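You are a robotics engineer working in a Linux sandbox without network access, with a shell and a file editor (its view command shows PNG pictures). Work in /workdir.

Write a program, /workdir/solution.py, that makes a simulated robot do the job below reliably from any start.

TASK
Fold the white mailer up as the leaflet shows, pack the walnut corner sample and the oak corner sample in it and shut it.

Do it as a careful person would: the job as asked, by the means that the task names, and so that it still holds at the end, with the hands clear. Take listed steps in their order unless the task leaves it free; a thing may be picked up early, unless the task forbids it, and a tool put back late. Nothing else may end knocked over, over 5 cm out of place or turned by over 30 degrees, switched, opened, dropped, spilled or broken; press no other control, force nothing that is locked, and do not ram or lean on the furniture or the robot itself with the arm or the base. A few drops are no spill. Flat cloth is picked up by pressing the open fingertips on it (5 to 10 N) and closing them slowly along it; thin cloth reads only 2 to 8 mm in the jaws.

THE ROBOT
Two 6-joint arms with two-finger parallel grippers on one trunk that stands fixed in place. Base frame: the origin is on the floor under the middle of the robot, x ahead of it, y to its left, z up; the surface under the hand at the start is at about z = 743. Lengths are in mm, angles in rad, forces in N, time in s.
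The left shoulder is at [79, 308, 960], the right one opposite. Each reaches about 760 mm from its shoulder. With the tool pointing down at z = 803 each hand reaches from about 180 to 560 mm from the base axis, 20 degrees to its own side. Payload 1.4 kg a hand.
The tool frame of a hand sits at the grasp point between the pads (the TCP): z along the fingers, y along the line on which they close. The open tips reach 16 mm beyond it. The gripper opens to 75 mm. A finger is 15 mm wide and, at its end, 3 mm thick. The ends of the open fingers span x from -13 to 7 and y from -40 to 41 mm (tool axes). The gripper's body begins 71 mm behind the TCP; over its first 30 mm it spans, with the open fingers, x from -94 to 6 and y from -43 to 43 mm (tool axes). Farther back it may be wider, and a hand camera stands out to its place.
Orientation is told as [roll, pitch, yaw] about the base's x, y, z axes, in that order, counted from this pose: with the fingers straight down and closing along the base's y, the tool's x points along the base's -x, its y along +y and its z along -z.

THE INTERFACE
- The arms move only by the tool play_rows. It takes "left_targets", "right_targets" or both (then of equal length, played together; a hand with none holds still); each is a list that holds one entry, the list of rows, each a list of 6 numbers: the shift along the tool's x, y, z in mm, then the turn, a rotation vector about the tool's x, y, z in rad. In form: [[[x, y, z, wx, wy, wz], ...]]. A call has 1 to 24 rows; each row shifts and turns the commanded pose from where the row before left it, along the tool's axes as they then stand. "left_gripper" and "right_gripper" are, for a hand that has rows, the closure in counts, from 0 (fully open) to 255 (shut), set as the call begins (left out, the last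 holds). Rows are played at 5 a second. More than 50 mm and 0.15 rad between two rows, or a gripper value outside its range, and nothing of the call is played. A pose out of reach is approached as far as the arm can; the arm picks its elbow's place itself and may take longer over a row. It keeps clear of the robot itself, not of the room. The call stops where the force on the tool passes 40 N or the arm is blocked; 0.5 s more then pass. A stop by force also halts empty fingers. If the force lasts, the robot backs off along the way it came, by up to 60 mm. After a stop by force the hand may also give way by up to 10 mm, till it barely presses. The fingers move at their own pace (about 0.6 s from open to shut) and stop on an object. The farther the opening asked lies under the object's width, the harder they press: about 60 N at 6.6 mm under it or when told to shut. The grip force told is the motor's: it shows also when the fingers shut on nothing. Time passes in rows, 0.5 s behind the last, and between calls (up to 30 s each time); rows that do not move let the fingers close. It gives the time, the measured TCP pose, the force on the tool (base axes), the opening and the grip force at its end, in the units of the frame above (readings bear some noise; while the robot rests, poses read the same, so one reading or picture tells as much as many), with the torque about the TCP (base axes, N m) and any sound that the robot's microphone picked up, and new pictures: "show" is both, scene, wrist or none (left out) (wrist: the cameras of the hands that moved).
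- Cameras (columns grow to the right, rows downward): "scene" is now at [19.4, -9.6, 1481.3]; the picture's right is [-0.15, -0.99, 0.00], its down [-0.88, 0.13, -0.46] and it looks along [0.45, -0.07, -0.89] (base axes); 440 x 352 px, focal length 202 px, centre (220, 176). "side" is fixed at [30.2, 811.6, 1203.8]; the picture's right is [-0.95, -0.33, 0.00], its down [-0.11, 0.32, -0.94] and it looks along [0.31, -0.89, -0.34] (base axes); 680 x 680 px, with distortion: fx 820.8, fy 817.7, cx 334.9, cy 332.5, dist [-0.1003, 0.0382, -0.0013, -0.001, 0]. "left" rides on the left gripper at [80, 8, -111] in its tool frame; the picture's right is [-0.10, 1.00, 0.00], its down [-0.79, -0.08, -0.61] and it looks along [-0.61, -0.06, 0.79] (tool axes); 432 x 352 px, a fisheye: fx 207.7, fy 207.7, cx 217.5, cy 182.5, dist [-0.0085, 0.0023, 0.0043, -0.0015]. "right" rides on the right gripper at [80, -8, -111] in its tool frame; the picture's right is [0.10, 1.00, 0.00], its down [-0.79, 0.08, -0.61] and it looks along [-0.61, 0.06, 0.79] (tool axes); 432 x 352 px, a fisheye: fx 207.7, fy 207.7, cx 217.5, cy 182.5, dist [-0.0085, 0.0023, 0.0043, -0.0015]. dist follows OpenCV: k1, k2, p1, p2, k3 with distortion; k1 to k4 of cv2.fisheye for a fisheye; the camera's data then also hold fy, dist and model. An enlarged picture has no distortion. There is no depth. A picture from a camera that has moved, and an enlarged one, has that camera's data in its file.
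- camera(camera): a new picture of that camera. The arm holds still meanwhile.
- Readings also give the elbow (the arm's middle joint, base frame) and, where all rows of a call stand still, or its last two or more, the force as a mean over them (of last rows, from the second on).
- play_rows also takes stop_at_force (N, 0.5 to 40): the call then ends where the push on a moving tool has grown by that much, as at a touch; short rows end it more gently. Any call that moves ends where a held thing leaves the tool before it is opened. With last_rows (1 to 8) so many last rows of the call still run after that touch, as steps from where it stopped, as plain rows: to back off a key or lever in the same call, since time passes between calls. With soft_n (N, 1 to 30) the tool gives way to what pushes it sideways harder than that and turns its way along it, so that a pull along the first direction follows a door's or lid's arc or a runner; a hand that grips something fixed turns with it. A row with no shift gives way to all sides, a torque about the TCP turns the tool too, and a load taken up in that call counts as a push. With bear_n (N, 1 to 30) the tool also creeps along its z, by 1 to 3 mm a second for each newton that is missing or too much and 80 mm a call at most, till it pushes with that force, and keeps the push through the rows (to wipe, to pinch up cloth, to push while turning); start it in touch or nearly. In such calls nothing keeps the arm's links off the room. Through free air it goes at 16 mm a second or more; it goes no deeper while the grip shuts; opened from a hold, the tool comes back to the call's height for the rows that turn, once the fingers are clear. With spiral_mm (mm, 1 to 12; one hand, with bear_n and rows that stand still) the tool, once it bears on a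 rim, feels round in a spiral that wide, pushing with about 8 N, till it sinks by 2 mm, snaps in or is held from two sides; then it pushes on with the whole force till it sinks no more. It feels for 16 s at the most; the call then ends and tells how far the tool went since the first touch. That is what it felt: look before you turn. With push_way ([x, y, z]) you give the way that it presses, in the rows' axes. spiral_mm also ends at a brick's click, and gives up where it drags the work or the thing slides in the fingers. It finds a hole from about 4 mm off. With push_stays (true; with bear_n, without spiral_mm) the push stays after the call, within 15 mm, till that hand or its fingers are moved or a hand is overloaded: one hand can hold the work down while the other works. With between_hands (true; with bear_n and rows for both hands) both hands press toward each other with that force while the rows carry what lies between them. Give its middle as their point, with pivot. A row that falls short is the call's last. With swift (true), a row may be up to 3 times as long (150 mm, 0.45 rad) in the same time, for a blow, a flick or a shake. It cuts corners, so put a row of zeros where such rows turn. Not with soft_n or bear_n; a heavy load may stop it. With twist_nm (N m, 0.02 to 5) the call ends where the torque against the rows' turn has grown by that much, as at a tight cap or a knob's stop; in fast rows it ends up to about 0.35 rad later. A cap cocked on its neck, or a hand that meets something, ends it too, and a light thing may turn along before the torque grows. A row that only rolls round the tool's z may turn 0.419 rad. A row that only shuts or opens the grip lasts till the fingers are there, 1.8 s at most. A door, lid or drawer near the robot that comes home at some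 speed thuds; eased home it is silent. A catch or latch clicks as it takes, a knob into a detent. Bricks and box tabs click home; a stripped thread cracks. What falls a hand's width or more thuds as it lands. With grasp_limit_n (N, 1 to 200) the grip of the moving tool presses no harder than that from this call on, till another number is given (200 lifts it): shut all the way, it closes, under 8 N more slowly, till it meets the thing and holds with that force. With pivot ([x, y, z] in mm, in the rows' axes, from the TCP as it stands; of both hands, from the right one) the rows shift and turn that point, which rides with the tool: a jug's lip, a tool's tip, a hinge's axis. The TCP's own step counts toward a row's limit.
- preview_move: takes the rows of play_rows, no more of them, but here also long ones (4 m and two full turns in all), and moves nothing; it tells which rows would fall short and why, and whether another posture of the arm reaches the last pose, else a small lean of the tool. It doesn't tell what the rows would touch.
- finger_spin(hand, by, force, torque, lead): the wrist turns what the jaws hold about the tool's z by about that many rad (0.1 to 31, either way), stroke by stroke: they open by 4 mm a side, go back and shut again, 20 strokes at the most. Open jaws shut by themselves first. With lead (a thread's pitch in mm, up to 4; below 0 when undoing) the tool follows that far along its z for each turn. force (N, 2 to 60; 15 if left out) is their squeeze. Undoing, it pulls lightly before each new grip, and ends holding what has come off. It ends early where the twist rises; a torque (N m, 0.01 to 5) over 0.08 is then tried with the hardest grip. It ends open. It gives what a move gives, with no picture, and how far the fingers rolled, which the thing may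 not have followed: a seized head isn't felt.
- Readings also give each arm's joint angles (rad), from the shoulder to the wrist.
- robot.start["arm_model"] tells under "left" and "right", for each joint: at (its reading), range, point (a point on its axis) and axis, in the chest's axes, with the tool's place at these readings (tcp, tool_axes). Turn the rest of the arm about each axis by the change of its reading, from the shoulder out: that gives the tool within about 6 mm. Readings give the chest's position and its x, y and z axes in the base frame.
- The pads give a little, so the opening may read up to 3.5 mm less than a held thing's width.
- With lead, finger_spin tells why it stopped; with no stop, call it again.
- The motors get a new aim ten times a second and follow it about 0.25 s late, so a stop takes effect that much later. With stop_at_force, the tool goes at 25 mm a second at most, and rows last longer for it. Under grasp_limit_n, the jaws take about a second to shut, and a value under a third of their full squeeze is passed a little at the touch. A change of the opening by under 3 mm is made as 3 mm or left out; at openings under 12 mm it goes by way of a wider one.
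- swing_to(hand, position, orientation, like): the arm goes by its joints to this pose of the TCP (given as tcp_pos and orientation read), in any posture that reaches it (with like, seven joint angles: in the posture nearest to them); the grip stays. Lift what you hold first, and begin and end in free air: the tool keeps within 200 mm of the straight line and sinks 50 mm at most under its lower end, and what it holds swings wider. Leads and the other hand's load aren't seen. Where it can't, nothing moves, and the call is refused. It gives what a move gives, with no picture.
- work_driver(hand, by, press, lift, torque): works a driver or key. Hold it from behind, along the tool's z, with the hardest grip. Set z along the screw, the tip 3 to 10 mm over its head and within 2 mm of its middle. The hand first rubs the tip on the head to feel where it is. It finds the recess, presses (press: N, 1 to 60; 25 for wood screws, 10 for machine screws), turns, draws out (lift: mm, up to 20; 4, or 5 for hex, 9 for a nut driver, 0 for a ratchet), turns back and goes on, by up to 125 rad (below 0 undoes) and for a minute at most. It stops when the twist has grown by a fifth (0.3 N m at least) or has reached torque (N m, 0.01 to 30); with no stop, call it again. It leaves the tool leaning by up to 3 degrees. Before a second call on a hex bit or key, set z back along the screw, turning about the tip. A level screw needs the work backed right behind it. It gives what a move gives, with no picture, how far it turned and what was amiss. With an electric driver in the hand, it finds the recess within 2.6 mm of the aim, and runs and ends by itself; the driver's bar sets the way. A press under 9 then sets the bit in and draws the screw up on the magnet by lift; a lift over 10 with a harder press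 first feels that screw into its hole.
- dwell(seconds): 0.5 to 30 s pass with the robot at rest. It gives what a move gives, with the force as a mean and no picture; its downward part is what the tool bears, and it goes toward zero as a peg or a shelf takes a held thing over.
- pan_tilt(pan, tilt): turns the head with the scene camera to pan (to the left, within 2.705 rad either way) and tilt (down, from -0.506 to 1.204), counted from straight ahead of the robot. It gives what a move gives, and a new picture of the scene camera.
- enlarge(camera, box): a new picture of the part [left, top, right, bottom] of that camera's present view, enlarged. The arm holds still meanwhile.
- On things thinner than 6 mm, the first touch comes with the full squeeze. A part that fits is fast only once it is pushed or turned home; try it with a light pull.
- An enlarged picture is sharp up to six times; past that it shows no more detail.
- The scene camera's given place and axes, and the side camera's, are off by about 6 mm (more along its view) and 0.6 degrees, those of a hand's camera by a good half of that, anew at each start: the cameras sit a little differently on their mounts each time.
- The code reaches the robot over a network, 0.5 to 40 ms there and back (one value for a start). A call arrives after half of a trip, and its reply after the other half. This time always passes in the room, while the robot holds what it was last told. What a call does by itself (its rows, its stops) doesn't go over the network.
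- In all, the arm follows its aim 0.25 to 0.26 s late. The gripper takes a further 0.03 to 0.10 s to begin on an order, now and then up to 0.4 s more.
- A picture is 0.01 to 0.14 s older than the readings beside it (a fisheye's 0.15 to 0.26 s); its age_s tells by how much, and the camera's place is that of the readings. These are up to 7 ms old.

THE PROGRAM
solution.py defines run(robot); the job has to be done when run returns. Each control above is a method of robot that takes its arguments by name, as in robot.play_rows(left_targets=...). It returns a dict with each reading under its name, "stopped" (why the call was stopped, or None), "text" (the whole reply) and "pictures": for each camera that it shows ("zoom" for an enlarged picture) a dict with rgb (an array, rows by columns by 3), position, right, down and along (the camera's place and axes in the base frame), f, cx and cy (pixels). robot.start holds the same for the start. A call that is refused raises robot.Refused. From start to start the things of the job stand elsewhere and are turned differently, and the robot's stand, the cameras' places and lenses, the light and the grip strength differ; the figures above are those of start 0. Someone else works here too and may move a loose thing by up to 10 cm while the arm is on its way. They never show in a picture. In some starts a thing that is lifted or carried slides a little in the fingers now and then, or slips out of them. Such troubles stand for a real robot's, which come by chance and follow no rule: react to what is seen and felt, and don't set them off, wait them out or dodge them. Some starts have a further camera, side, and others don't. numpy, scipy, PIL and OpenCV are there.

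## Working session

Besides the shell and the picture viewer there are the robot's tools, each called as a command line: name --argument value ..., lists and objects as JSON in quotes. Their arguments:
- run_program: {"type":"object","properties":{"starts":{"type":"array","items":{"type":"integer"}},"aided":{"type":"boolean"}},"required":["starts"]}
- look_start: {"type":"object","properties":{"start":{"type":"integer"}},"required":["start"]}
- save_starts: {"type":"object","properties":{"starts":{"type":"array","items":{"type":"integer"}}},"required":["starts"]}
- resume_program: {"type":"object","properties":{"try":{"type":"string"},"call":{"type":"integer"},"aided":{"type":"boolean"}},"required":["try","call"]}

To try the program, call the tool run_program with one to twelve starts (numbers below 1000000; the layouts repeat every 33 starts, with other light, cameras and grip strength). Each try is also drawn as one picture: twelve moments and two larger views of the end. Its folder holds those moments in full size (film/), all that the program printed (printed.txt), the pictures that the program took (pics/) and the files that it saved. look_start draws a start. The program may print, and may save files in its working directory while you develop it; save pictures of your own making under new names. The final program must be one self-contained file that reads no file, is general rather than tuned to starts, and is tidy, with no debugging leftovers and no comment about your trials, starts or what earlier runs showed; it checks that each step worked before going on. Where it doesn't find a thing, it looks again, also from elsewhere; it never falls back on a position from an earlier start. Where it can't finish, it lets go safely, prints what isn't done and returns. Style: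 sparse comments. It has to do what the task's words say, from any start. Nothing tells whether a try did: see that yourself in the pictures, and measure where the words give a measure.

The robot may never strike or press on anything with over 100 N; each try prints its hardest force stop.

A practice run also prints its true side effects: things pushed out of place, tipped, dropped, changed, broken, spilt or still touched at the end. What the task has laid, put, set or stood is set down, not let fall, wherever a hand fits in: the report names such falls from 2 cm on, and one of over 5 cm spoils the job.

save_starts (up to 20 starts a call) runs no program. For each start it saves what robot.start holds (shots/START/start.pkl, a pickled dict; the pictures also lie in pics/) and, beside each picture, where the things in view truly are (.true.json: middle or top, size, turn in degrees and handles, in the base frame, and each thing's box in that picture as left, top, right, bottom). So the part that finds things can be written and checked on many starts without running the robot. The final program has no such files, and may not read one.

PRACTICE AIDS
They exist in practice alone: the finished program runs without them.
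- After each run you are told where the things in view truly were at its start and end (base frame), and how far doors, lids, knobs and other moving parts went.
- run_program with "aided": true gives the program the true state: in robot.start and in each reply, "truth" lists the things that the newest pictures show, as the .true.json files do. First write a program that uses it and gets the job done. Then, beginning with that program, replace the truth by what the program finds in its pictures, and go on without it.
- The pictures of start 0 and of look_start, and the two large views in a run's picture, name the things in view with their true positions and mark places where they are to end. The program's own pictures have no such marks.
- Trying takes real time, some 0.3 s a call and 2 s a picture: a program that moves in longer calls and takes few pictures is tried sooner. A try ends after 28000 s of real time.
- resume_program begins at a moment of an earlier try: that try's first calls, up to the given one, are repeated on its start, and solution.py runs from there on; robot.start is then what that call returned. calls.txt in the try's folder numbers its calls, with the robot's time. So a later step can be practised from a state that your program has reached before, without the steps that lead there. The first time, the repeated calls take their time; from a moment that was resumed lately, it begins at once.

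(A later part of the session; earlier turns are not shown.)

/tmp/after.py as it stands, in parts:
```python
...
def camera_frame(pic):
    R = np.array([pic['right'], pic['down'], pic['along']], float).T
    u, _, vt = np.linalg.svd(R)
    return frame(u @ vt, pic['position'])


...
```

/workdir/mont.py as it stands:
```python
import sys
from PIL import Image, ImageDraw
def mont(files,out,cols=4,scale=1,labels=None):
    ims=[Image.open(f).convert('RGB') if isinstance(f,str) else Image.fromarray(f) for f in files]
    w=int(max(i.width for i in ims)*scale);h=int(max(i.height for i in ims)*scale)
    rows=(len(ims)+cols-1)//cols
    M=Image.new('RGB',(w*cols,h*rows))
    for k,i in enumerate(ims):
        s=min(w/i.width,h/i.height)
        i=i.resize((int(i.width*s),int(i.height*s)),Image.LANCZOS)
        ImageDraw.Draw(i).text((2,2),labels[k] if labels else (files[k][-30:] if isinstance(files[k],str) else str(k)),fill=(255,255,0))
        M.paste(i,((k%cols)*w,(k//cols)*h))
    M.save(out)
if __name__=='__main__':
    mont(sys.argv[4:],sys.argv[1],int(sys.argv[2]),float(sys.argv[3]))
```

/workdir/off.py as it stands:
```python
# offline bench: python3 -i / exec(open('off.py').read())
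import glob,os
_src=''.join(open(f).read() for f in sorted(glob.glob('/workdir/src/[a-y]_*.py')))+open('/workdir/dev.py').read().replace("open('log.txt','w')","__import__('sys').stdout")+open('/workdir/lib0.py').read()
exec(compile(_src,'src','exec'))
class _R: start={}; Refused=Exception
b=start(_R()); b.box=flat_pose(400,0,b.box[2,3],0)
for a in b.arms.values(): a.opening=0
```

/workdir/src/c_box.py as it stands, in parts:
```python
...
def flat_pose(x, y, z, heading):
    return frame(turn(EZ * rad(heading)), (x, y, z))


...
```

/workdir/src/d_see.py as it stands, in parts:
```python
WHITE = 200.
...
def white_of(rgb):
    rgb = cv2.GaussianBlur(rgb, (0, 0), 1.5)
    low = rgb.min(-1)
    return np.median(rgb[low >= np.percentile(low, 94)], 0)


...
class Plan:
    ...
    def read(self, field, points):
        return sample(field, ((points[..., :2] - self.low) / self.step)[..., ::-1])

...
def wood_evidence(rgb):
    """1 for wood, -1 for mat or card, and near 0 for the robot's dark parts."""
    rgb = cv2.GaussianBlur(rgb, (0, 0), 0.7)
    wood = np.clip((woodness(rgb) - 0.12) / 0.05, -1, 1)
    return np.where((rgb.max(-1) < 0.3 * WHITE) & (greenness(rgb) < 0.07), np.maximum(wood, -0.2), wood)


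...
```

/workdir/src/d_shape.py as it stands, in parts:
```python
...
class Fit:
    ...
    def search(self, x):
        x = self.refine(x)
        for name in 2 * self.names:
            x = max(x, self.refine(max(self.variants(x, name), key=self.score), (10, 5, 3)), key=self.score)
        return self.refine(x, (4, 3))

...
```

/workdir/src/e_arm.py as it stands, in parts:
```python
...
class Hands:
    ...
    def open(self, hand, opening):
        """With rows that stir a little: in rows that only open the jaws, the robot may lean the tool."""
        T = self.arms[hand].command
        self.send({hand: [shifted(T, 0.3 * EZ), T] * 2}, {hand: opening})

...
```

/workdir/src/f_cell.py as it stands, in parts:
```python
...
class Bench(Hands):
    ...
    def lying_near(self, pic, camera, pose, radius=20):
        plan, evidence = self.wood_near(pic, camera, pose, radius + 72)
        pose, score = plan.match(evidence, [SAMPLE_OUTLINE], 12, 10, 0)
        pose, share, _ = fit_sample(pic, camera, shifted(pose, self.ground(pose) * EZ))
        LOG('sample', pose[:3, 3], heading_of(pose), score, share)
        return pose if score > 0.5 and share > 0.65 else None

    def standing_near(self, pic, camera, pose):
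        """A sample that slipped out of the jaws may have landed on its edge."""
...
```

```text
truly, at the end (base frame, mm): white mailer middle [387.0, -5.0, 748.0], turned -94.0 degrees; walnut corner sample middle [395.0, 14.0, 760.0], turned 177.0 degrees; white mailer inside top [391.0, -5.0, 750.0], turned -94.0 degrees; oak corner sample middle [385.0, -28.0, 760.0], turned -2.0 degrees; shirt mount middle [314.0, 668.0, 746.0], turned -89.0 degrees; white mailer left wall top middle [394.0, 100.0, 811.0], turned to 92.2 degrees (shut 90.0, open 0.0); white mailer left front ear middle [358.0, 102.0, 779.0], turned to 89.6 degrees (shut 90.0, open 0.0); white mailer left outer wall middle [395.0, 103.0, 780.0], turned to 89.6 degrees (shut 90.0, open 0.0); white mailer left inner wall middle [394.0, 96.0, 780.0], turned to 87.1 degrees (shut 90.0, open 0.0); white mailer left lid wing middle [394.0, 92.0, 785.0], turned to 89.2 degrees (shut 90.0, open 0.0); mailer leaflet middle [626.0, -417.0, 880.0], turned -85.0 degrees; white mailer left back ear middle [431.0, 97.0, 778.0], turned to 89.6 degrees (shut 90.0, open 0.0); white mailer right wall top middle [380.0, -110.0, 811.0], turned to 92.7 degrees (shut 90.0, open 0.0); white mailer right front ear middle [343.0, -107.0, 779.0], turned to 89.6 degrees (shut 90.0, open 0.0); white mailer right outer wall middle [380.0, -113.0, 780.0], turned to 89.6 degrees (shut 90.0, open 0.0)
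truly, parts that move: white mailer right wall top turns from 90 (shut) to 0 (open) degrees: -0 at the start, -0.4 to 98.8 on the way, 92.7 at the end; white mailer right inner wall turns from 90 (shut) to 0 (open) degrees: -0 at the start, -0 to 113.5 on the way, 86.6 at the end; white mailer right outer wall turns from 90 (shut) to 0 (open) degrees: 0 at the start, -0.1 to 90.5 on the way, 89.6 at the end; white mailer right back ear turns from 90 (shut) to 0 (open) degrees: 0 at the start, -10.7 to 168.6 on the way, 89.6 at the end; white mailer right front ear turns from 90 (shut) to 0 (open) degrees: -0 at the start, -8.1 to 152.7 on the way, 89.6 at the end; white mailer right lid wing turns from 90 (shut) to 0 (open) degrees: 0 at the start, -1.4 to 172 on the way, 91.2 at the end; white mailer back wall turns from 90 (shut) to 0 (open) degrees: 0 at the start, 0 to 91.2 on the way, 90.6 at the end; white mailer front wall turns from 90 (shut) to 0 (open) degrees: 0 at the start, 0 to 138.7 on the way, 89.2 at the end
The mailer is folded up and shut, with both samples in it.
```

View /workdir/runs/159_start337/film.png

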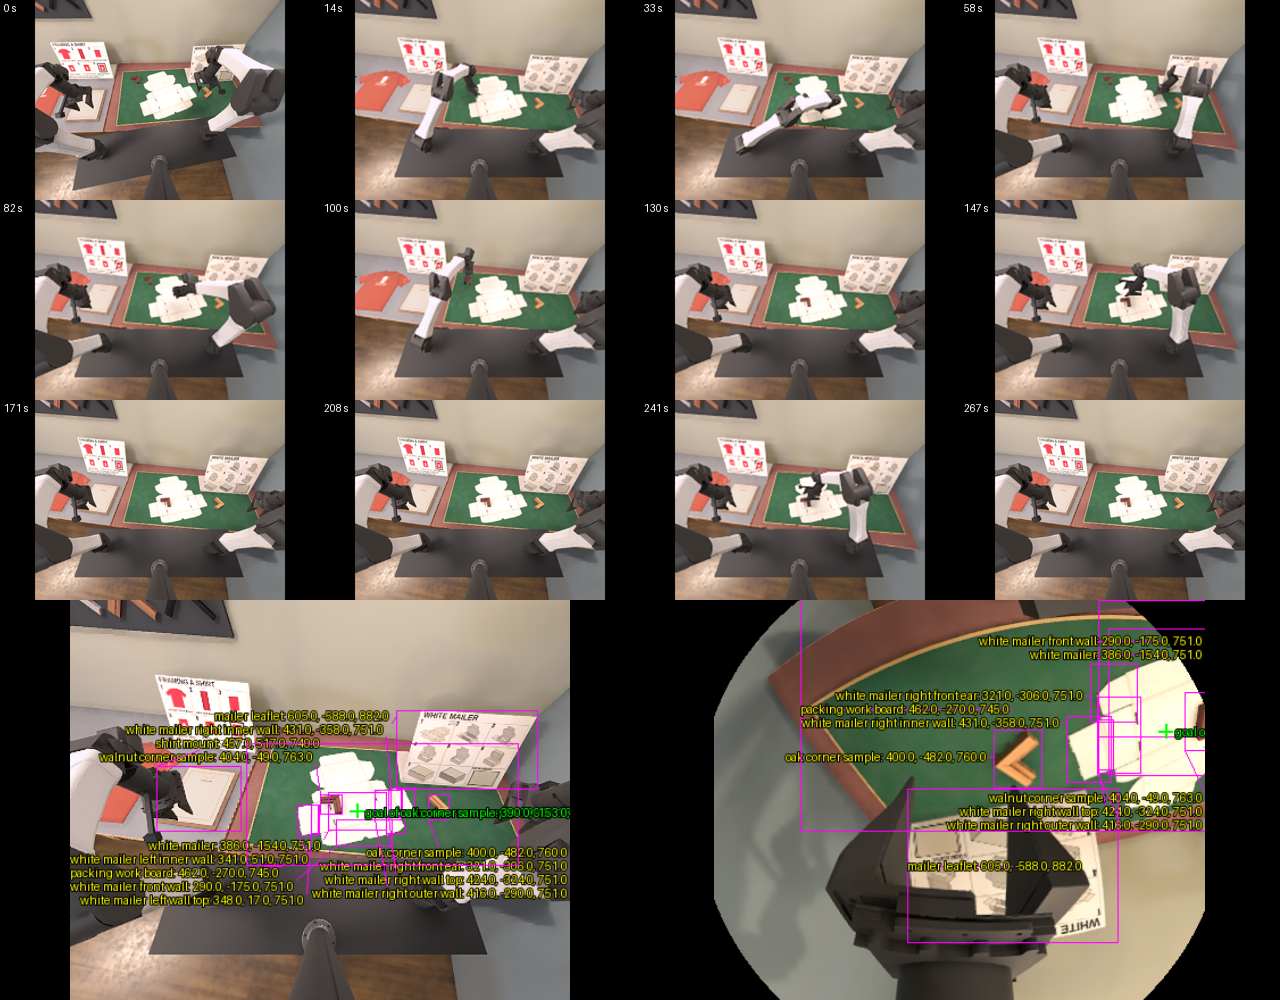

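```bash
cd /workdir && sed -n 1,8p src/h_carry.py; sed -n 21,86p src/h_carry.py; sed -n 103,175p src/h_carry.py; sed -n 209,264p src/f_cell.py
```

```text
# Around the mailer: where the hands pass low over the board, and where they need room above it.
LOW_ZONES = (rectangle((-115, -380), (110, 380)), rectangle((150, 0), (280, 305)))
HIGH_ZONE = np.array([(-130, 0, 0), (-130, -460, 0), (55, -460, 0), (103, -400, 0), (118, -365, 0), (118, 0, 0)])
FAR_LEFT = np.array([(265, 365, 0), (225, 410, 0)])
MIDDLE = vec(70, 0, 0)
CORNERS = np.concatenate([panel[3] for panel in PANELS.values()])


def grasp(heading, lean, along=9., skew=0.):
    """A tool pose in a sample's frame, with the jaws across one of its two legs."""
    R = tool_axes(heading + skew, lean, heading + skew + 180)
    place = vec(along, -27.5, 0) if heading % 180 == 0 else vec(-27.5, along, 0)
    return frame(R, place + 6 * abs(np.sin(rad(lean))) * EZ - R @ TIP)


def slot(heading):
    """A sample's place in the tray; the one that is turned half round from it completes a frame."""
    return flat_pose(2, 19.5 if heading % 360 >= 180 else -19.5, HALF, heading)


class Carrier(Folder):
    """Carries the samples and slides the flat blank."""
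    failed_corners = ()

    def ease(self, hand, T, things=None):
        """How well the hand can stand at T and come down to it."""
        ease = min(25, *(200 * self.arms[hand].joints_for(shifted(T, z * EZ))[1] - 6 for z in (0, 50)))
        if ease < -12:
            return ease
        ease = min(ease, *self.clearance(hand, T, 62)[1:] + (0, 10))
        return ease if things is None else ease - np.sqrt(self.crowding(hand, [shifted(T, 4 * EZ)], 60, things))

    def things_beside(self, index):
        pose = self.samples.pop(index)
        things = cKDTree(self.obstacles())
        self.samples.insert(index, pose)
        return things

    def grasps(self, index):
        """The ways to take a sample: ease, hand, the grasp to close with and the grasp that results."""
        pose, things, ways = self.samples[index], self.things_beside(index), []
        choices = itertools.product(SIDE, range(0, 360, 90), (-20, 5, 30, 45), (9, 27), (0, 18, -18, 34, -34))
        for hand, heading, lean, along, skew in choices:
            ease = self.ease(hand, pose @ grasp(heading, lean, along, skew), things)
            if ease > -12:
                ways.append((ease - lean / 10 - along / 3 - abs(skew) / 2, hand,
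                             grasp(heading, lean, along, skew), grasp(heading, lean, along)))
        return sorted(ways, key=lambda way: -way[0])

    def pick(self, hand, index, G):
        """Returns False if the sample no longer lies where it was seen."""
        arm, expected = self.arms[hand], self.samples[index]
        arm.point = TIP
        self.reach(hand, shifted(expected @ G, 50 * EZ), 110, 62, 4)
        pose = self.lying_near(self.hand_view(hand), arm.camera, expected, 30)
        if pose is None or apart(pose, expected) > 25:
            return False
        del self.samples[index]
        self.move({hand: [shifted(pose @ G, 28 * EZ), shifted(pose @ G, 2 * EZ)]}, 50)
        self.move({}, pushes={hand: -4 * EZ})
        self.grip(hand, 0, 200)
        LOG('picked', arm.opening, apply(inverse(pose) @ arm.pose, TIP), apart(pose, expected))
        self.check_hold(hand)
        self.load, self.taken = apply(inverse(G), SAMPLE_TOP - 10 * EZ), (hand, pose @ G)
        self.move({}, pushes={hand: NO_PUSH})
        return True

    def check_hold(self, hand):
        if not 11 < self.arms[hand].opening < 28:
            raise Trouble('the sample is not in the jaws')

    def set_down(self, hand, T):
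        self.settle(hand, within=2)
        self.check_hold(hand)

    def topple(self, index):
        """Tips a sample that stands on its edge over to the roomier side."""
        pose, things, options = self.samples[index], self.things_beside(index), []
        for hand, side in itertools.product(SIDE, (-1, 1)):
            R = pointing_down(hand, pose[:3, 3])
            path = [frame(R, apply(pose, (-27, 16, 9 + side * depth)) - R @ TIP) for depth in (-32, 28)]
            landing = apply(pose, [(40, -30, 9 + 35 * side), (-40, -30, 9 + 90 * side), (-15, -30, 9 + 90 * side)])
            room = min(15, things.query(landing)[0].min(), -self.plan.read(self.off_board, landing).max())
            options.append((min(self.ease(hand, T, things) for T in path) + room - 2 * side, hand, path))
        _, hand, path = max(options, key=lambda option: option[0])
        LOG('topple', hand, _, path[0][:3, 3], path[1][:3, 3])
        self.arms[hand].point = TIP
        self.reach(hand, path[0], 115, 0, 3)
        self.move({hand: path[1]}, 25)
        self.move({hand: shifted(path[1], 50 * EZ)}, 80)
        self.rest(hand)

    def shift_sample(self, index, goals):
        """Lays a sample at one of the first goals that a hand can bring it to; False if there is none."""
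        pose, things, options = self.samples[index], self.things_beside(index), []
        for first, hand, closing, held in self.grasps(index)[:8]:
            within_reach = (goal for goal in goals
                            if shoulder_distance(hand, goal[:3, 3]) < 590 and self.ease(hand, goal @ held) > 15)
            for rank, goal in enumerate(itertools.islice(within_reach, 0, 120, 4)):
                second, turning = self.ease(hand, goal @ held, things), abs(heading_of(inverse(pose) @ goal))
                if second > 0:
                    options.append((first + second - rank / 5 - turning / 30, hand, closing, held, goal))
        if not options:
            return False
        _, hand, closing, held, goal = max(options, key=lambda option: option[0])
        goal = shifted(goal, (self.ground(goal) - goal[2, 3]) * EZ)
        LOG('shift', hand, pose[:2, 3], goal[:2, 3], _)
        if self.pick(hand, index, closing):
            self.travel(hand, shifted(goal @ held, 10 * EZ), self.table + (100 if self.angles['front'] > 20 else 42),
                        speed=150)
            self.set_down(hand, goal @ held)
            self.samples.insert(index, goal)
        self.lift_off(hand)
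        self.rest(hand)
        return True

    def free_places(self, index, kept_clear):
        """Poses for a sample on the board and outside the mask, the near and roomy ones first."""
        plan, other = self.plan, self.plan.filled([apply(self.samples[1 - index], SAMPLE_OUTLINE)])
        room = np.min([plan.distance(kept_clear) - 8, -self.off_board - 3, self.off_stand - 35,
                       plan.distance(other) - 30], 0)
        spots, places = plan.places[::3, ::3][room[::3, ::3] > 0], []
        for heading in range(0, 360, 30):
            least = plan.read(room, spots[:, None] + apply(flat_pose(0, 0, 0, heading), SAMPLE_TOP)[:, :2]).min(1)
            cost = np.linalg.norm(spots - self.samples[index][:2, 3], axis=1) - 4 * np.minimum(least, 20)
            places += [(c, flat_pose(*spot, self.table, heading)) for c, spot in zip(cost[least > 0], spots[least > 0])]
        return [pose for _, pose in sorted(places, key=lambda place: place[0])]

    def in_the_way(self, kept_clear):
        distance = self.plan.distance(kept_clear)
        return [i for i, pose in enumerate(self.samples)
                if self.plan.read(distance, apply(pose, SAMPLE_OUTLINE)).min() < -5]

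    def park(self, kept_clear):
        index = min(self.in_the_way(kept_clear), key=lambda i: self.samples[i][1, 3])
        if self.shift_sample(index, self.free_places(index, kept_clear)):
            return
        middle = vec(410, 0.3 * self.box[1, 3], self.table)
        if np.linalg.norm(self.samples[index][:3, 3] - middle) > 40:
            moved = self.shift_sample(index, [flat_pose(*middle, heading) for heading in range(0, 360, 8)])
        else:
            nook = self.plan.distance(self.plan.filled([apply(self.samples[1 - index], SAMPLE_OUTLINE)])) < 0
            moved = self.shift_sample(1 - index, self.free_places(1 - index, kept_clear | nook)[::-1])
        if not moved:
            raise Trouble('there is no place for a sample')

    def in_tray(self, pose):
        self.off_stand, self.fixtures = plan.distance(plan.filled(outlines)), apply(pose, fence)

    def find_samples(self):
        """Finds both samples with the head camera, and with the hands' cameras where the arms hide them."""
        views = ((None, 0), ('right', 0), ('left', 0), ('right', 100), ('left', 100), (None, 0))
        found = self.samples = []
        for locate, (hand, ahead) in itertools.product((self.lying_near, self.standing_near), views):
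            if hand:
                self.rest(hand, ahead=ahead)
            pic = self.hand_view(hand) if hand else self.overview()
            camera = self.arms[hand].camera if hand else self.head
            evidence = self.plan.laid(wood_evidence(pic['rgb']), pic, camera, self.table + 12)
            evidence[self.off_board > 0] = -0.5
            tried = []
            for _ in range(3):
                known = self.plan.filled([apply(pose, SAMPLE_OUTLINE) for pose in found + tried])
                pose, score = self.plan.match(np.where(self.plan.distance(known) < 8, -1, evidence),
                                              [SAMPLE_OUTLINE], 15, 15, self.table)
                if score < 0.33:
                    break
                tried.append(pose)
                pose = locate(pic if hand else self.close_up(apply(pose, 1.8 * SAMPLE_OUTLINE)), camera, pose)
                if pose is not None and all(apart(pose, other) > 40 for other in found):
                    found.append(pose)
                if len(found) == 2:
                    return
        raise Trouble('a sample was not found')

    def wood_near(self, pic, camera, pose, radius):
        plan = Plan(apply(pose, SAMPLE_OUTLINE.mean(0)), (radius, radius), 3.)
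        return plan, plan.laid(wood_evidence(pic['rgb']), pic, camera, pose[2, 3] + 12)

    def lying_near(self, pic, camera, pose, radius=20):
        plan, evidence = self.wood_near(pic, camera, pose, radius + 72)
        pose, score = plan.match(evidence, [SAMPLE_OUTLINE], 12, 10, 0)
        pose, share, _ = fit_sample(pic, camera, shifted(pose, self.ground(pose) * EZ))
        LOG('sample', pose[:3, 3], heading_of(pose), score, share)
        return pose if score > 0.5 and share > 0.65 else None

    def standing_near(self, pic, camera, pose):
        """A sample that slipped out of the jaws may have landed on its edge."""
        plan, evidence = self.wood_near(pic, camera, pose, 60)
        weights = 1e-6 + (evidence > 0) * (self.plan.read(self.off_board, plan.places) < 0)
        ray = vec(*np.average(plan.places.reshape(-1, 2), 0, weights.ravel()), self.table + 12) - camera[:3, 3]
        x, y, _ = camera[:3, 3] + ray * (1 + 16 / ray[2])
        fits = [fit_sample(pic, camera, flat_pose(x, y, self.ground(pose), heading), ON_EDGE)
                for heading in range(0, 360, 30)]
        pose, share, _ = max(fits, key=lambda fit: fit[2])
        LOG('standing', pose[:3, 3], heading_of(pose), share, _)
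        return pose if share > 0.8 else None

    def ground(self, sample_pose):
        frames, middle = panel_frames(self.box, self.angles), apply(inverse(self.box), sample_pose[None, :3, 3])
        on_card = any(frames[name][2, 2] > 0.99 and inside(panel[3], middle)[0] for name, panel in PANELS.items())
        return self.table + 2 * HALF * on_card
```

```bash
cd /workdir && ls runs/159_start337/pics/*.png | tail -22 | xargs -n1 basename | tr '\n' ' '; echo; ls runs/159_start341/pics/*.png | tail -30 | xargs -n1 basename | tr '\n' ' '; echo;  ls runs/159_start333/pics/*.png | tail -60 | xargs -n1 basename | tr '\n' ' '; python3 - <<'E'
import re
s=open('/workdir/src/d_see.py').read()+open('/workdir/src/d_shape.py').read()
for n in ['wood_evidence','fit_sample','greenness']:
    m=re.search(r'\n( *)def '+n+r'\(.*?(?=\n\1def |\nclass |\ndef |\Z)',s,re.S)
    print(m.group(0) if m else n+' none')
E
sed -n 34,57p src/f_cell.py
```

```text
141_zoom.png 142_zoom.png 144_zoom.png 148_right.png 152_scene.png 153_zoom.png 154_zoom.png 156_zoom.png 161_right.png 165_scene.png 166_zoom.png 167_zoom.png 169_zoom.png 172_right.png 177_scene.png 178_zoom.png 179_zoom.png 181_zoom.png 184_right.png 189_scene.png 190_zoom.png 191_zoom.png 
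745_zoom.png 746_zoom.png 747_zoom.png 748_scene.png 749_zoom.png 751_zoom.png 762_scene.png 763_zoom.png 764_zoom.png 765_right.png 766_left.png 768_right.png 770_left.png 771_scene.png 772_zoom.png 773_zoom.png 774_scene.png 775_zoom.png 777_zoom.png 788_scene.png 789_zoom.png 790_zoom.png 791_right.png 792_left.png 794_right.png 796_left.png 797_scene.png 798_zoom.png 799_scene.png 800_zoom.png 
656_zoom.png 659_zoom.png 660_scene.png 661_zoom.png 662_zoom.png 665_zoom.png 668_right.png 681_zoom.png 682_scene.png 683_zoom.png 684_zoom.png 686_zoom.png 689_right.png 696_zoom.png 712_zoom.png 713_scene.png 714_zoom.png 715_zoom.png 718_zoom.png 721_right.png 723_zoom.png 724_scene.png 725_zoom.png 726_zoom.png 728_zoom.png 732_right.png 734_zoom.png 735_scene.png 736_zoom.png 737_zoom.png 739_zoom.png 742_right.png 744_zoom.png 745_scene.png 746_zoom.png 747_zoom.png 749_zoom.png 752_right.png 754_zoom.png 755_scene.png 756_zoom.png 757_zoom.png 759_zoom.png 762_right.png 764_zoom.png 765_scene.png 766_zoom.png 767_zoom.png 769_zoom.png 772_right.png 774_zoom.png 775_scene.png 776_zoom.png 777_zoom.png 779_zoom.png 782_right.png 784_zoom.png 785_scene.png 786_zoom.png 787_zoom.png 
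def wood_evidence(rgb):
    """1 for wood, -1 for mat or card, and near 0 for the robot's dark parts."""
    rgb = cv2.GaussianBlur(rgb, (0, 0), 0.7)
    wood = np.clip((woodness(rgb) - 0.12) / 0.05, -1, 1)
    return np.where((rgb.max(-1) < 0.3 * WHITE) & (greenness(rgb) < 0.07), np.maximum(wood, -0.2), wood)



def fit_sample(pic, camera, pose, stance=np.eye(4)):
    """Refines a sample's pose by its outline; also gives the share and the pixels of it that look like wood."""
    evidence, view = wood_evidence(pic['rgb']), inverse(camera) @ pose

    def covered(x):
        mask = np.zeros(evidence.shape, np.uint8)
        for uv in to_pixels(pic, apply(view @ flat_pose(x[0], x[1], 0, x[2]) @ stance, SAMPLE_BLOCKS)):
            cv2.fillConvexPoly(mask, cv2.convexHull(np.round(16 * uv).astype(np.int32)), 1, shift=4)
        return evidence[mask > 0]
    x = climb(lambda x: covered(x).sum(), np.zeros(3), np.diag([4., 4., 6.]))
    wood = covered(x)
    return pose @ flat_pose(x[0], x[1], 0, x[2]) @ stance, np.sum(wood > 0) / (len(wood) + 20), wood.sum()



def greenness(rgb):
    over_red = excess(rgb, 1, 0)
    return np.minimum(over_red, 3 * excess(rgb, 1, 2) + over_red / 2)


    def balanced(self, view, pic):
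        white = self.whites.setdefault(view, white_of(pic['rgb']))
        return {**pic, 'rgb': np.float32(pic['rgb'] * (WHITE / white))}

    def overview(self):
        self.scene = self.balanced('scene', self.robot.camera(camera='scene')['pictures']['scene'])
        return self.scene

    def close_up(self, points, margin=8):
        uv = to_pixels(self.scene, apply(inverse(self.head), points))
        h, w = self.scene['rgb'].shape[:2]
        middle = (uv.min(0) + uv.max(0)) / 2
        size = vec(w, h) * np.clip(((np.ptp(uv, axis=0) + 2 * margin) / (w, h)).max(), 1 / 6, 1)
        corner = np.clip(middle - size / 2, 0, vec(w, h) - size)
        reply = self.robot.enlarge(camera='scene', box=[int(round(v)) for v in (*corner, *(corner + size))])
        return self.balanced('scene', reply['pictures']['zoom'])

    def hand_view(self, hand):
        arm = self.arms[hand]
        pic = self.send({hand: [arm.command] * 3}, show='wrist')['pictures'][hand]
        if arm.mount is None:
            arm.mount = inverse(arm.raw) @ camera_frame(pic)
        return self.balanced(hand, pic)
```

```bash
cd /workdir && python3 mont.py m.png 4 0.9 runs/159_start337/pics/{148_right,184_right,190_zoom,191_zoom}.png runs/159_start341/pics/{788_scene,789_zoom,790_zoom,791_right,794_right,798_zoom}.png runs/159_start333/pics/{689_right,696_zoom,713_scene,714_zoom,715_zoom,721_right}.png
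```

```text
(no output)
```

View /workdir/m.png

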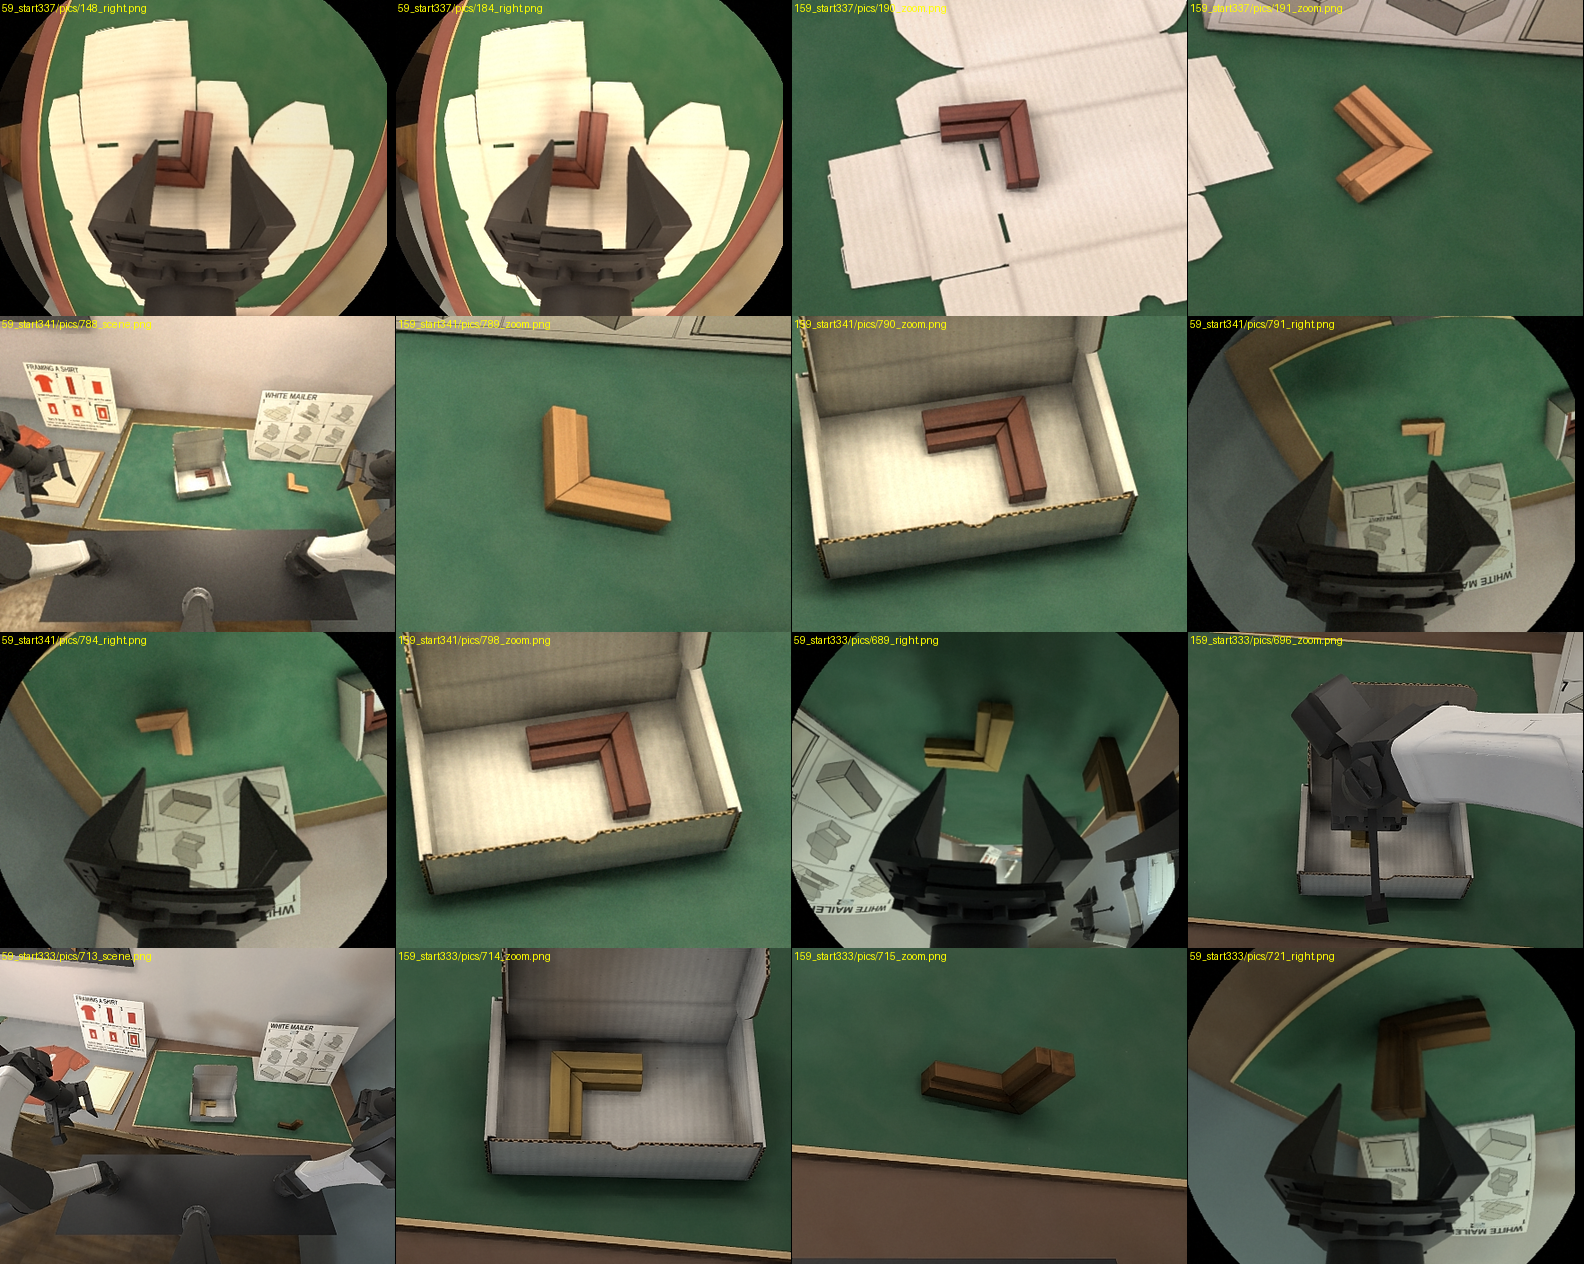

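```bash
cd /workdir && cat src/d_see.py | sed -n 1,60p; cat runs/159_start337/pics/148_right.json; echo; cat runs/159_start341/pics/790_zoom.json; echo; grep -n "SAMPLE_OUTLINE =\|SAMPLE_BLOCKS =\|ON_EDGE =" -A1 src/*.py; grep -n -A22 "def match" src/*.py | cut -d- -f3-; ls runs/159_start341/pics/*.png | head -12 | xargs -n1 basename | tr '\n' ' '
```

```text
WHITE = 200.
SAMPLE_BLOCKS = np.array([list(itertools.product((-40, x), (-40, y), (0, z)))
                          for x, y, z in ((40, -25, 20), (-25, 40, 20), (40, -15, 12), (-15, 40, 12))], float)
SAMPLE_OUTLINE = np.array([(x, y, 0.) for x, y in ((-40, -40), (40, -40), (40, -15), (-15, -15), (-15, 40), (-40, 40))])
ON_EDGE = frame(turn(EX * np.pi / 2), (11, 9, 40))


def white_of(rgb):
    rgb = cv2.GaussianBlur(rgb, (0, 0), 1.5)
    low = rgb.min(-1)
    return np.median(rgb[low >= np.percentile(low, 94)], 0)


def excess(rgb, a, b):
    return (rgb[..., a] - rgb[..., b]) / (rgb[..., a] + rgb[..., b] + 10)


def greenness(rgb):
    over_red = excess(rgb, 1, 0)
    return np.minimum(over_red, 3 * excess(rgb, 1, 2) + over_red / 2)


def woodness(rgb):
    red = excess(rgb, 0, 1)
    return np.minimum(excess(rgb, 0, 2) + np.maximum(0, red - 0.04), 0.1 + 2 * red)


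def in_picture(pic, uv, margin=3):
    h, w = pic['rgb'].shape[:2]
    ok = (uv[..., 0] > margin) & (uv[..., 0] < w - 1 - margin) & (uv[..., 1] > margin) & (uv[..., 1] < h - 1 - margin)
    if pic.get('model') == 'fisheye':
        ok &= np.hypot(uv[..., 0] - w / 2, uv[..., 1] - h / 2) < 0.5 * w - margin
    return ok


class Plan:
    """A grid on the level; rows follow x and columns y."""

    def __init__(self, middle=(550, 0), half=(550, 950), step=5.):
        self.low, self.step = vec(*middle[:2]) - half, step
        self.shape = tuple(int(2 * h / step) for h in half)
        self.places = self.low + step * np.stack(np.indices(self.shape), -1)

    def laid(self, image, pic, camera, z):
        """An image that belongs to a picture, laid onto the level plane at z."""
        uv = to_pixels(pic, apply(inverse(camera), np.dstack([self.places, np.full(self.shape, z)])))
        return sample(image.astype(np.float32), uv) * in_picture(pic, uv, 0)

    def filled(self, outlines):
        mask = np.zeros(self.shape, np.uint8)
        for outline in outlines:
            corners = np.round(16 * (outline[:, :2] - self.low) / self.step)
            cv2.fillPoly(mask, [corners[:, ::-1].astype(np.int32)], 1, shift=4)
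        return mask

    def distance(self, mask):
        """From the mask's border; below 0 within it."""
        out, within = (cv2.distanceTransform(np.uint8(m), cv2.DIST_L2, 5) for m in (mask == 0, mask != 0))
        return np.clip(out - within, -400, 400) * self.step

{"position": [416.5, -8.3, 951.8], "right": [0.9695, 0.2451, 0.0069], "down": [0.2337, -0.9319, 0.2775], "along": [0.0745, -0.2674, -0.9607], "f": 207.7, "cx": 217.5, "cy": 182.5, "fy": 207.7, "dist": [-0.0085, 0.0023, 0.0043, -0.0015], "model": "fisheye", "age_s": 0.26}
{"position": [23.3, -0.0, 1484.2], "right": [0.0, -1.0, 0.0], "down": [-0.8681, 0.0, -0.4964], "along": [0.4964, 0.0, -0.8681], "f": 1197.0, "cx": 163.3, "cy": 125.3, "age_s": 0.045}
src/d_see.py:2:SAMPLE_BLOCKS = np.array([list(itertools.product((-40, x), (-40, y), (0, z)))
src/d_see.py-3-                          for x, y, z in ((40, -25, 20), (-25, 40, 20), (40, -15, 12), (-15, 40, 12))], float)
src/d_see.py:4:SAMPLE_OUTLINE = np.array([(x, y, 0.) for x, y in ((-40, -40), (40, -40), (40, -15), (-15, -15), (-15, 40), (-40, 40))])
src/d_see.py:5:ON_EDGE = frame(turn(EX * np.pi / 2), (11, 9, 40))
src/d_see.py-6-
src/d_see.py:64:    def match(self, evidence, outlines, border, turn_step, z):
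        """The pose at which the outlines cover evidence above 0 and are bordered by evidence below 0."""
        middle = np.concatenate(outlines).mean(0)
        radius = np.linalg.norm(np.concatenate(outlines) - middle, axis=1).max()
        patch = Plan((0, 0), [self.step * (int((radius + border) / self.step) + 0.5)] * 2, self.step)
        turns, scores = [turn(EZ * rad(a)) for a in range(0, 360, turn_step)], []
        for R in turns:
            depth = patch.distance(patch.filled([(outline - middle) @ R.T for outline in outlines]))
            ring = (depth > 0) & (depth <= border)
            template = (depth < 0) / np.sum(depth < 0) - ring / ring.sum()
            scores.append(cv2.matchTemplate(np.float32(evidence), np.float32(template / 2), cv2.TM_CCORR))
        n, i, k = np.unravel_index(np.argmax(scores), np.shape(scores))
        return frame(turns[n], vec(*(self.places[i, k] - patch.low), z) - turns[n] @ middle), scores[n][i, k]


src/d_see.py:79:def match_blank(pic, camera, z):
    plan, green = Plan(), greenness(pic['rgb']) > 0.09
    evidence = plan.laid(1. * (~green & (pic['rgb'].min(-1) > 0.6 * WHITE)) - green, pic, camera, z)
    return plan.match(evidence, [panel[3] for panel in PANELS.values()], 20, 3, z)


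def wood_evidence(rgb):
    """1 for wood, -1 for mat or card, and near 0 for the robot's dark parts."""
    rgb = cv2.GaussianBlur(rgb, (0, 0), 0.7)
    wood = np.clip((woodness(rgb) - 0.12) / 0.05, -1, 1)
    return np.where((rgb.max(-1) < 0.3 * WHITE) & (greenness(rgb) < 0.07), np.maximum(wood, -0.2), wood)


def climb(score, x, steps, rounds=4):
    x, best = np.array(x, float), score(x)
    for scale in 0.5 ** np.arange(rounds):
        for _ in range(12):
            before = best
            for step in np.r_[steps, -steps] * scale:
                value = score(x + step)
                if value > best:
                    x, best = x + step, value
            if best == before:

src/d_shape.py:69:    def matches(self, x, reach):
        """For each edge point its normal in the picture, how far along that the edge is seen, and whether it is."""
        image, uv = drawn(self.pic, self.frames(x)), self.edges(x)
        n = (self.edges(x, np.cross(EZ, EDGE_NORMAL)) - uv)[:, ::-1] * (-1, 1)
        n /= np.linalg.norm(n, axis=1, keepdims=True) + 1e-9
        ahead, behind = (sample(np.float32(image), uv + d * n) > 0.1 for d in (4, -4))
        n[ahead] *= -1
        offsets, n1 = np.arange(-reach, reach + 0.1, 0.5), n[:, None]
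        q, near = uv[:, None] + offsets[:, None] * n1, 1 - 0.3 * np.abs(offsets) / reach
        within, without, beyond = (sample(self.face, q + d * n1) for d in (-1, 1, 3))
        at_step, step = peak((within - without) * (beyond < -0.5) * near, offsets)
        at_line, line = peak(sample(self.line, q) * near, offsets)
        is_line = (sample(cv2.dilate(np.float32(image > 1), np.ones((3, 3))), uv) > 0.9) & (line > 0.25)
        thickness = np.abs(np.sum((self.edges(x, HALF * EZ) - uv) * n, 1)) + 0.7
        seen = (is_line | (ahead != behind) & (step > 0.7)) & in_picture(self.pic, uv)
        return n, np.where(is_line, at_line, at_step - thickness), seen

    def refine(self, x, reaches=(14, 10, 6, 4, 3)):
        for reach in reaches:
            (n, misses, seen), uv = self.matches(x, reach), self.edges(x)
            slopes = np.array([np.sum((self.edges(x + way) - uv) * n, 1) for way in np.eye(len(x))]).T
            A, wanted = np.r_[slopes[seen], np.diag(self.stiffness)], np.r_[misses[seen], -x * self.stiffness]
            step = 0 * x
000_left.png 000_right.png 000_scene.png 000_side.png 001_scene.png 005_scene.png 007_scene.png 008_zoom.png 009_zoom.png 010_zoom.png 011_zoom.png 013_left.png 
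```

```bash
cd /workdir && sed -n 1,100p src/i_job.py
```

```text
class Job(Carrier):
    """The folds in the leaflet's order, each looked at and repeated till it has worked."""

    def attempt(self, act):
        try:
            act()
        except Trouble as trouble:
            LOG('TROUBLE', trouble, [f'{f.name}:{f.lineno}' for f in traceback.extract_tb(trouble.__traceback__)[1:]])
            self.withdraw()

    def until(self, what, done, act, tries=6, look=None, least=0):
        look = look or self.look
        for count in range(tries):
            if count >= least and done():
                return
            STAGE(self, what)
            for _ in range(3):
                if self.strayed():
                    self.attempt(self.bring_back)
                    look()
            self.attempt(act)
            look()
        if not done():
            raise Trouble(f'could not {what}')

    def strayed(self):
        if self.home is None or self.angles['lid'] > 35 or 25 < self.angles['front'] < 60:
            return False
        D = inverse(self.home) @ self.box
        off = vec(D[0, 3] / 28, D[1, 3] / 40, heading_of(D) / 7)
        return np.linalg.norm(off) > 1 or self.worse_than(self.home) > 3.5

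    def worse_than(self, pose):
        return np.sqrt(self.awkwardness(self.box)) - np.sqrt(self.awkwardness(pose))

    def bring_back(self):
        LOG('BACK', (inverse(self.home) @ self.box)[:2, 3], heading_of(inverse(self.home) @ self.box))
        self.withdraw()
        if self.angles['front'] > 45:
            self.drag(self.home)
        else:
            self.slide(self.route(self.home))

    def tune_arms(self):
        for hand in SIDE:
            if not (self.calibrate(hand) or self.find_blank() or self.calibrate(hand)):
                raise Trouble(f'the {hand} hand\'s camera does not show the mailer')

    def set_up(self):
        pose, share = match_blank(self.overview(), self.head, self.table)
        self.middle_y = pose[1, 3] if share > 0.5 else 0.
        self.rest()
        self.find_blank()
        self.survey()
        self.tune_arms()
        self.look_at_samples()
        self.arrange()

    def look_at_samples(self):
        def standing():
            return [i for i, pose in enumerate(self.samples) if pose[2, 2] < 0.5]

        self.find_samples()
        self.until('lay a sample flat', lambda: not standing(), lambda: self.topple(standing()[0]),
                   3, self.find_samples)

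    def arrange(self):
        goal = self.work_place()
        LOG('goal', goal[:2, 3], heading_of(goal), self.awkwardness(goal), self.awkwardness(self.box))

        def well_placed():
            return self.worse_than(goal) < 0.8

        in_place = well_placed()
        route = [self.box] if in_place else self.route(goal)
        kept_clear = self.plan.filled([apply(route[-1], zone) for zone in LOW_ZONES])
        kept_clear |= self.plan.distance(np.max([self.blank_cover(pose) for pose in route], 0)) < 15
        self.until('put the samples aside', lambda: not self.in_the_way(kept_clear), lambda: self.park(kept_clear),
                   8, self.look_at_samples)
        if not in_place:
            self.until('slide the mailer within reach', well_placed, lambda: self.slide(self.route(goal)),
                       8, self.find_blank)
            self.tune_arms()
        self.home = self.box

    def look_inside(self):
        self.look()
        self.look_at_samples()

    def fill(self):
        self.rest()
        self.look_inside()
        with suppress(Trouble):
            self.until('pack the samples', lambda: all(map(self.in_slot, self.samples)), self.pack, 9, self.look_inside)
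        if sum(map(self.in_tray, self.samples)) < 2:
            raise Trouble('could not pack the samples')

    def bend(self, hand):
        return self.angles[hand + ' top'] + self.angles[hand + ' inner']
```

```bash
cd /workdir && cat > t11.py <<'E'
exec(open('off.py').read())
import json
from PIL import Image
from mont import mont
def raw(f):
    d=json.load(open(f.replace('.png','.json'))); d['rgb']=np.array(Image.open(f).convert('RGB')); return d
def white(run,cam):
    fs=[f for f in sorted(glob.glob(f'runs/{run}/pics/*_{cam}.png')) if '/000_' not in f]
    return white_of(raw(fs[0])['rgb'])
def load(run,name):
    d=raw(f'runs/{run}/pics/{name}.png'); cam=name.split('_')[1]; w=white(run,'scene' if cam=='zoom' else cam)
    d['rgb']=np.float32(d['rgb']*(WHITE/w)); d['white']=w; return d
if __name__=='__main__':
    out=[]
    for run,name,tr in [('159_start337','148_right',(404,-49,751)),('159_start341','790_zoom',(408,-34,760)),('159_start341','788_scene',(408,-34,760)),('159_start333','715_zoom',(324,-439,741)),('159_start333','721_right',(324,-439,741))]:
        p=load(run,name); b.box=flat_pose(0,900,tr[2],0)
        print(run,name,p['white'],white_of(p['rgb']))
        b.off_board=-np.ones(b.plan.shape)
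        P=flat_pose(tr[0],tr[1],b.table,0)
        b.lying_near(p,camera_frame(p),P,30); b.standing_near(p,camera_frame(p),P)
        out+= [np.uint8(np.clip(p['rgb'],0,255)),np.uint8(127*(1+wood_evidence(p['rgb'])))]
    mont(out,'m.png',4,.8)
E
python3 t11.py
```

```text
159_start337 148_right [255. 254. 223.] [199.5 189.5 179. ]
[45] sample [402.4 -49.2 749.5] 99.25 0.34 0.92
[45] standing [419.3 -76.9 789.5] -138.75 0.98 2847.58
159_start341 790_zoom [254. 254. 252.] [200.1 197.5 169.6]
[45] sample [414.8 -33.8 749.5] 100.75 0.38 1.0
[45] standing [447.5 -28.6 789.5] -79.5 0.97 5920.85
159_start341 788_scene [254. 254. 252.] [194.9 184.4 159.2]
[45] sample [417.5 -34.3 749.5] 97.75 0.43 0.93
[45] standing [430.1 -25.4 789.5] 60.0 0.89 194.29
159_start333 715_zoom [227. 219. 204.] [83.  67.9 59.1]
[45] sample [ 346.2 -446.   749.5] -40.75 0.54 0.75
[45] standing [ 320.2 -421.5  789.5] 73.5 0.93 6181.35
159_start333 721_right [225. 234. 210.] [143.  144.9 144.7]
[45] sample [ 335.3 -435.5  749.5] -12.25 0.59 0.91
[45] standing [ 299.3 -415.9  789.5] 77.25 0.79 6741.42Traceback (most recent call last):
  File "/workdir/t11.py", line 22, in <module>
    mont(out,'m.png',4,.8)
    ~~~~^^^^^^^^^^^^^^^^^^
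  File "/workdir/mont.py", line 11, in mont
    ImageDraw.Draw(i).text((2,2),labels[k] if labels else (files[k][-30:] if isinstance(files[k],str) else str(k)),fill=(255,255,0))
    ~~~~~~~~~~~~~~~~~~~~~~^^^^^^^^^^^^^^^^^^^^^^^^^^^^^^^^^^^^^^^^^^^^^^^^^^^^^^^^^^^^^^^^^^^^^^^^^^^^^^^^^^^^^^^^^^^^^^^^^^^^^^^^^^
    ink = getink(fill)
    ink, fill_ink = self._getink(fill)
                    ~~~~~~~~~~~~^^^^^^
    result_ink = self.draw.draw_ink(ink)
TypeError: color must be int or single-element tuple
```

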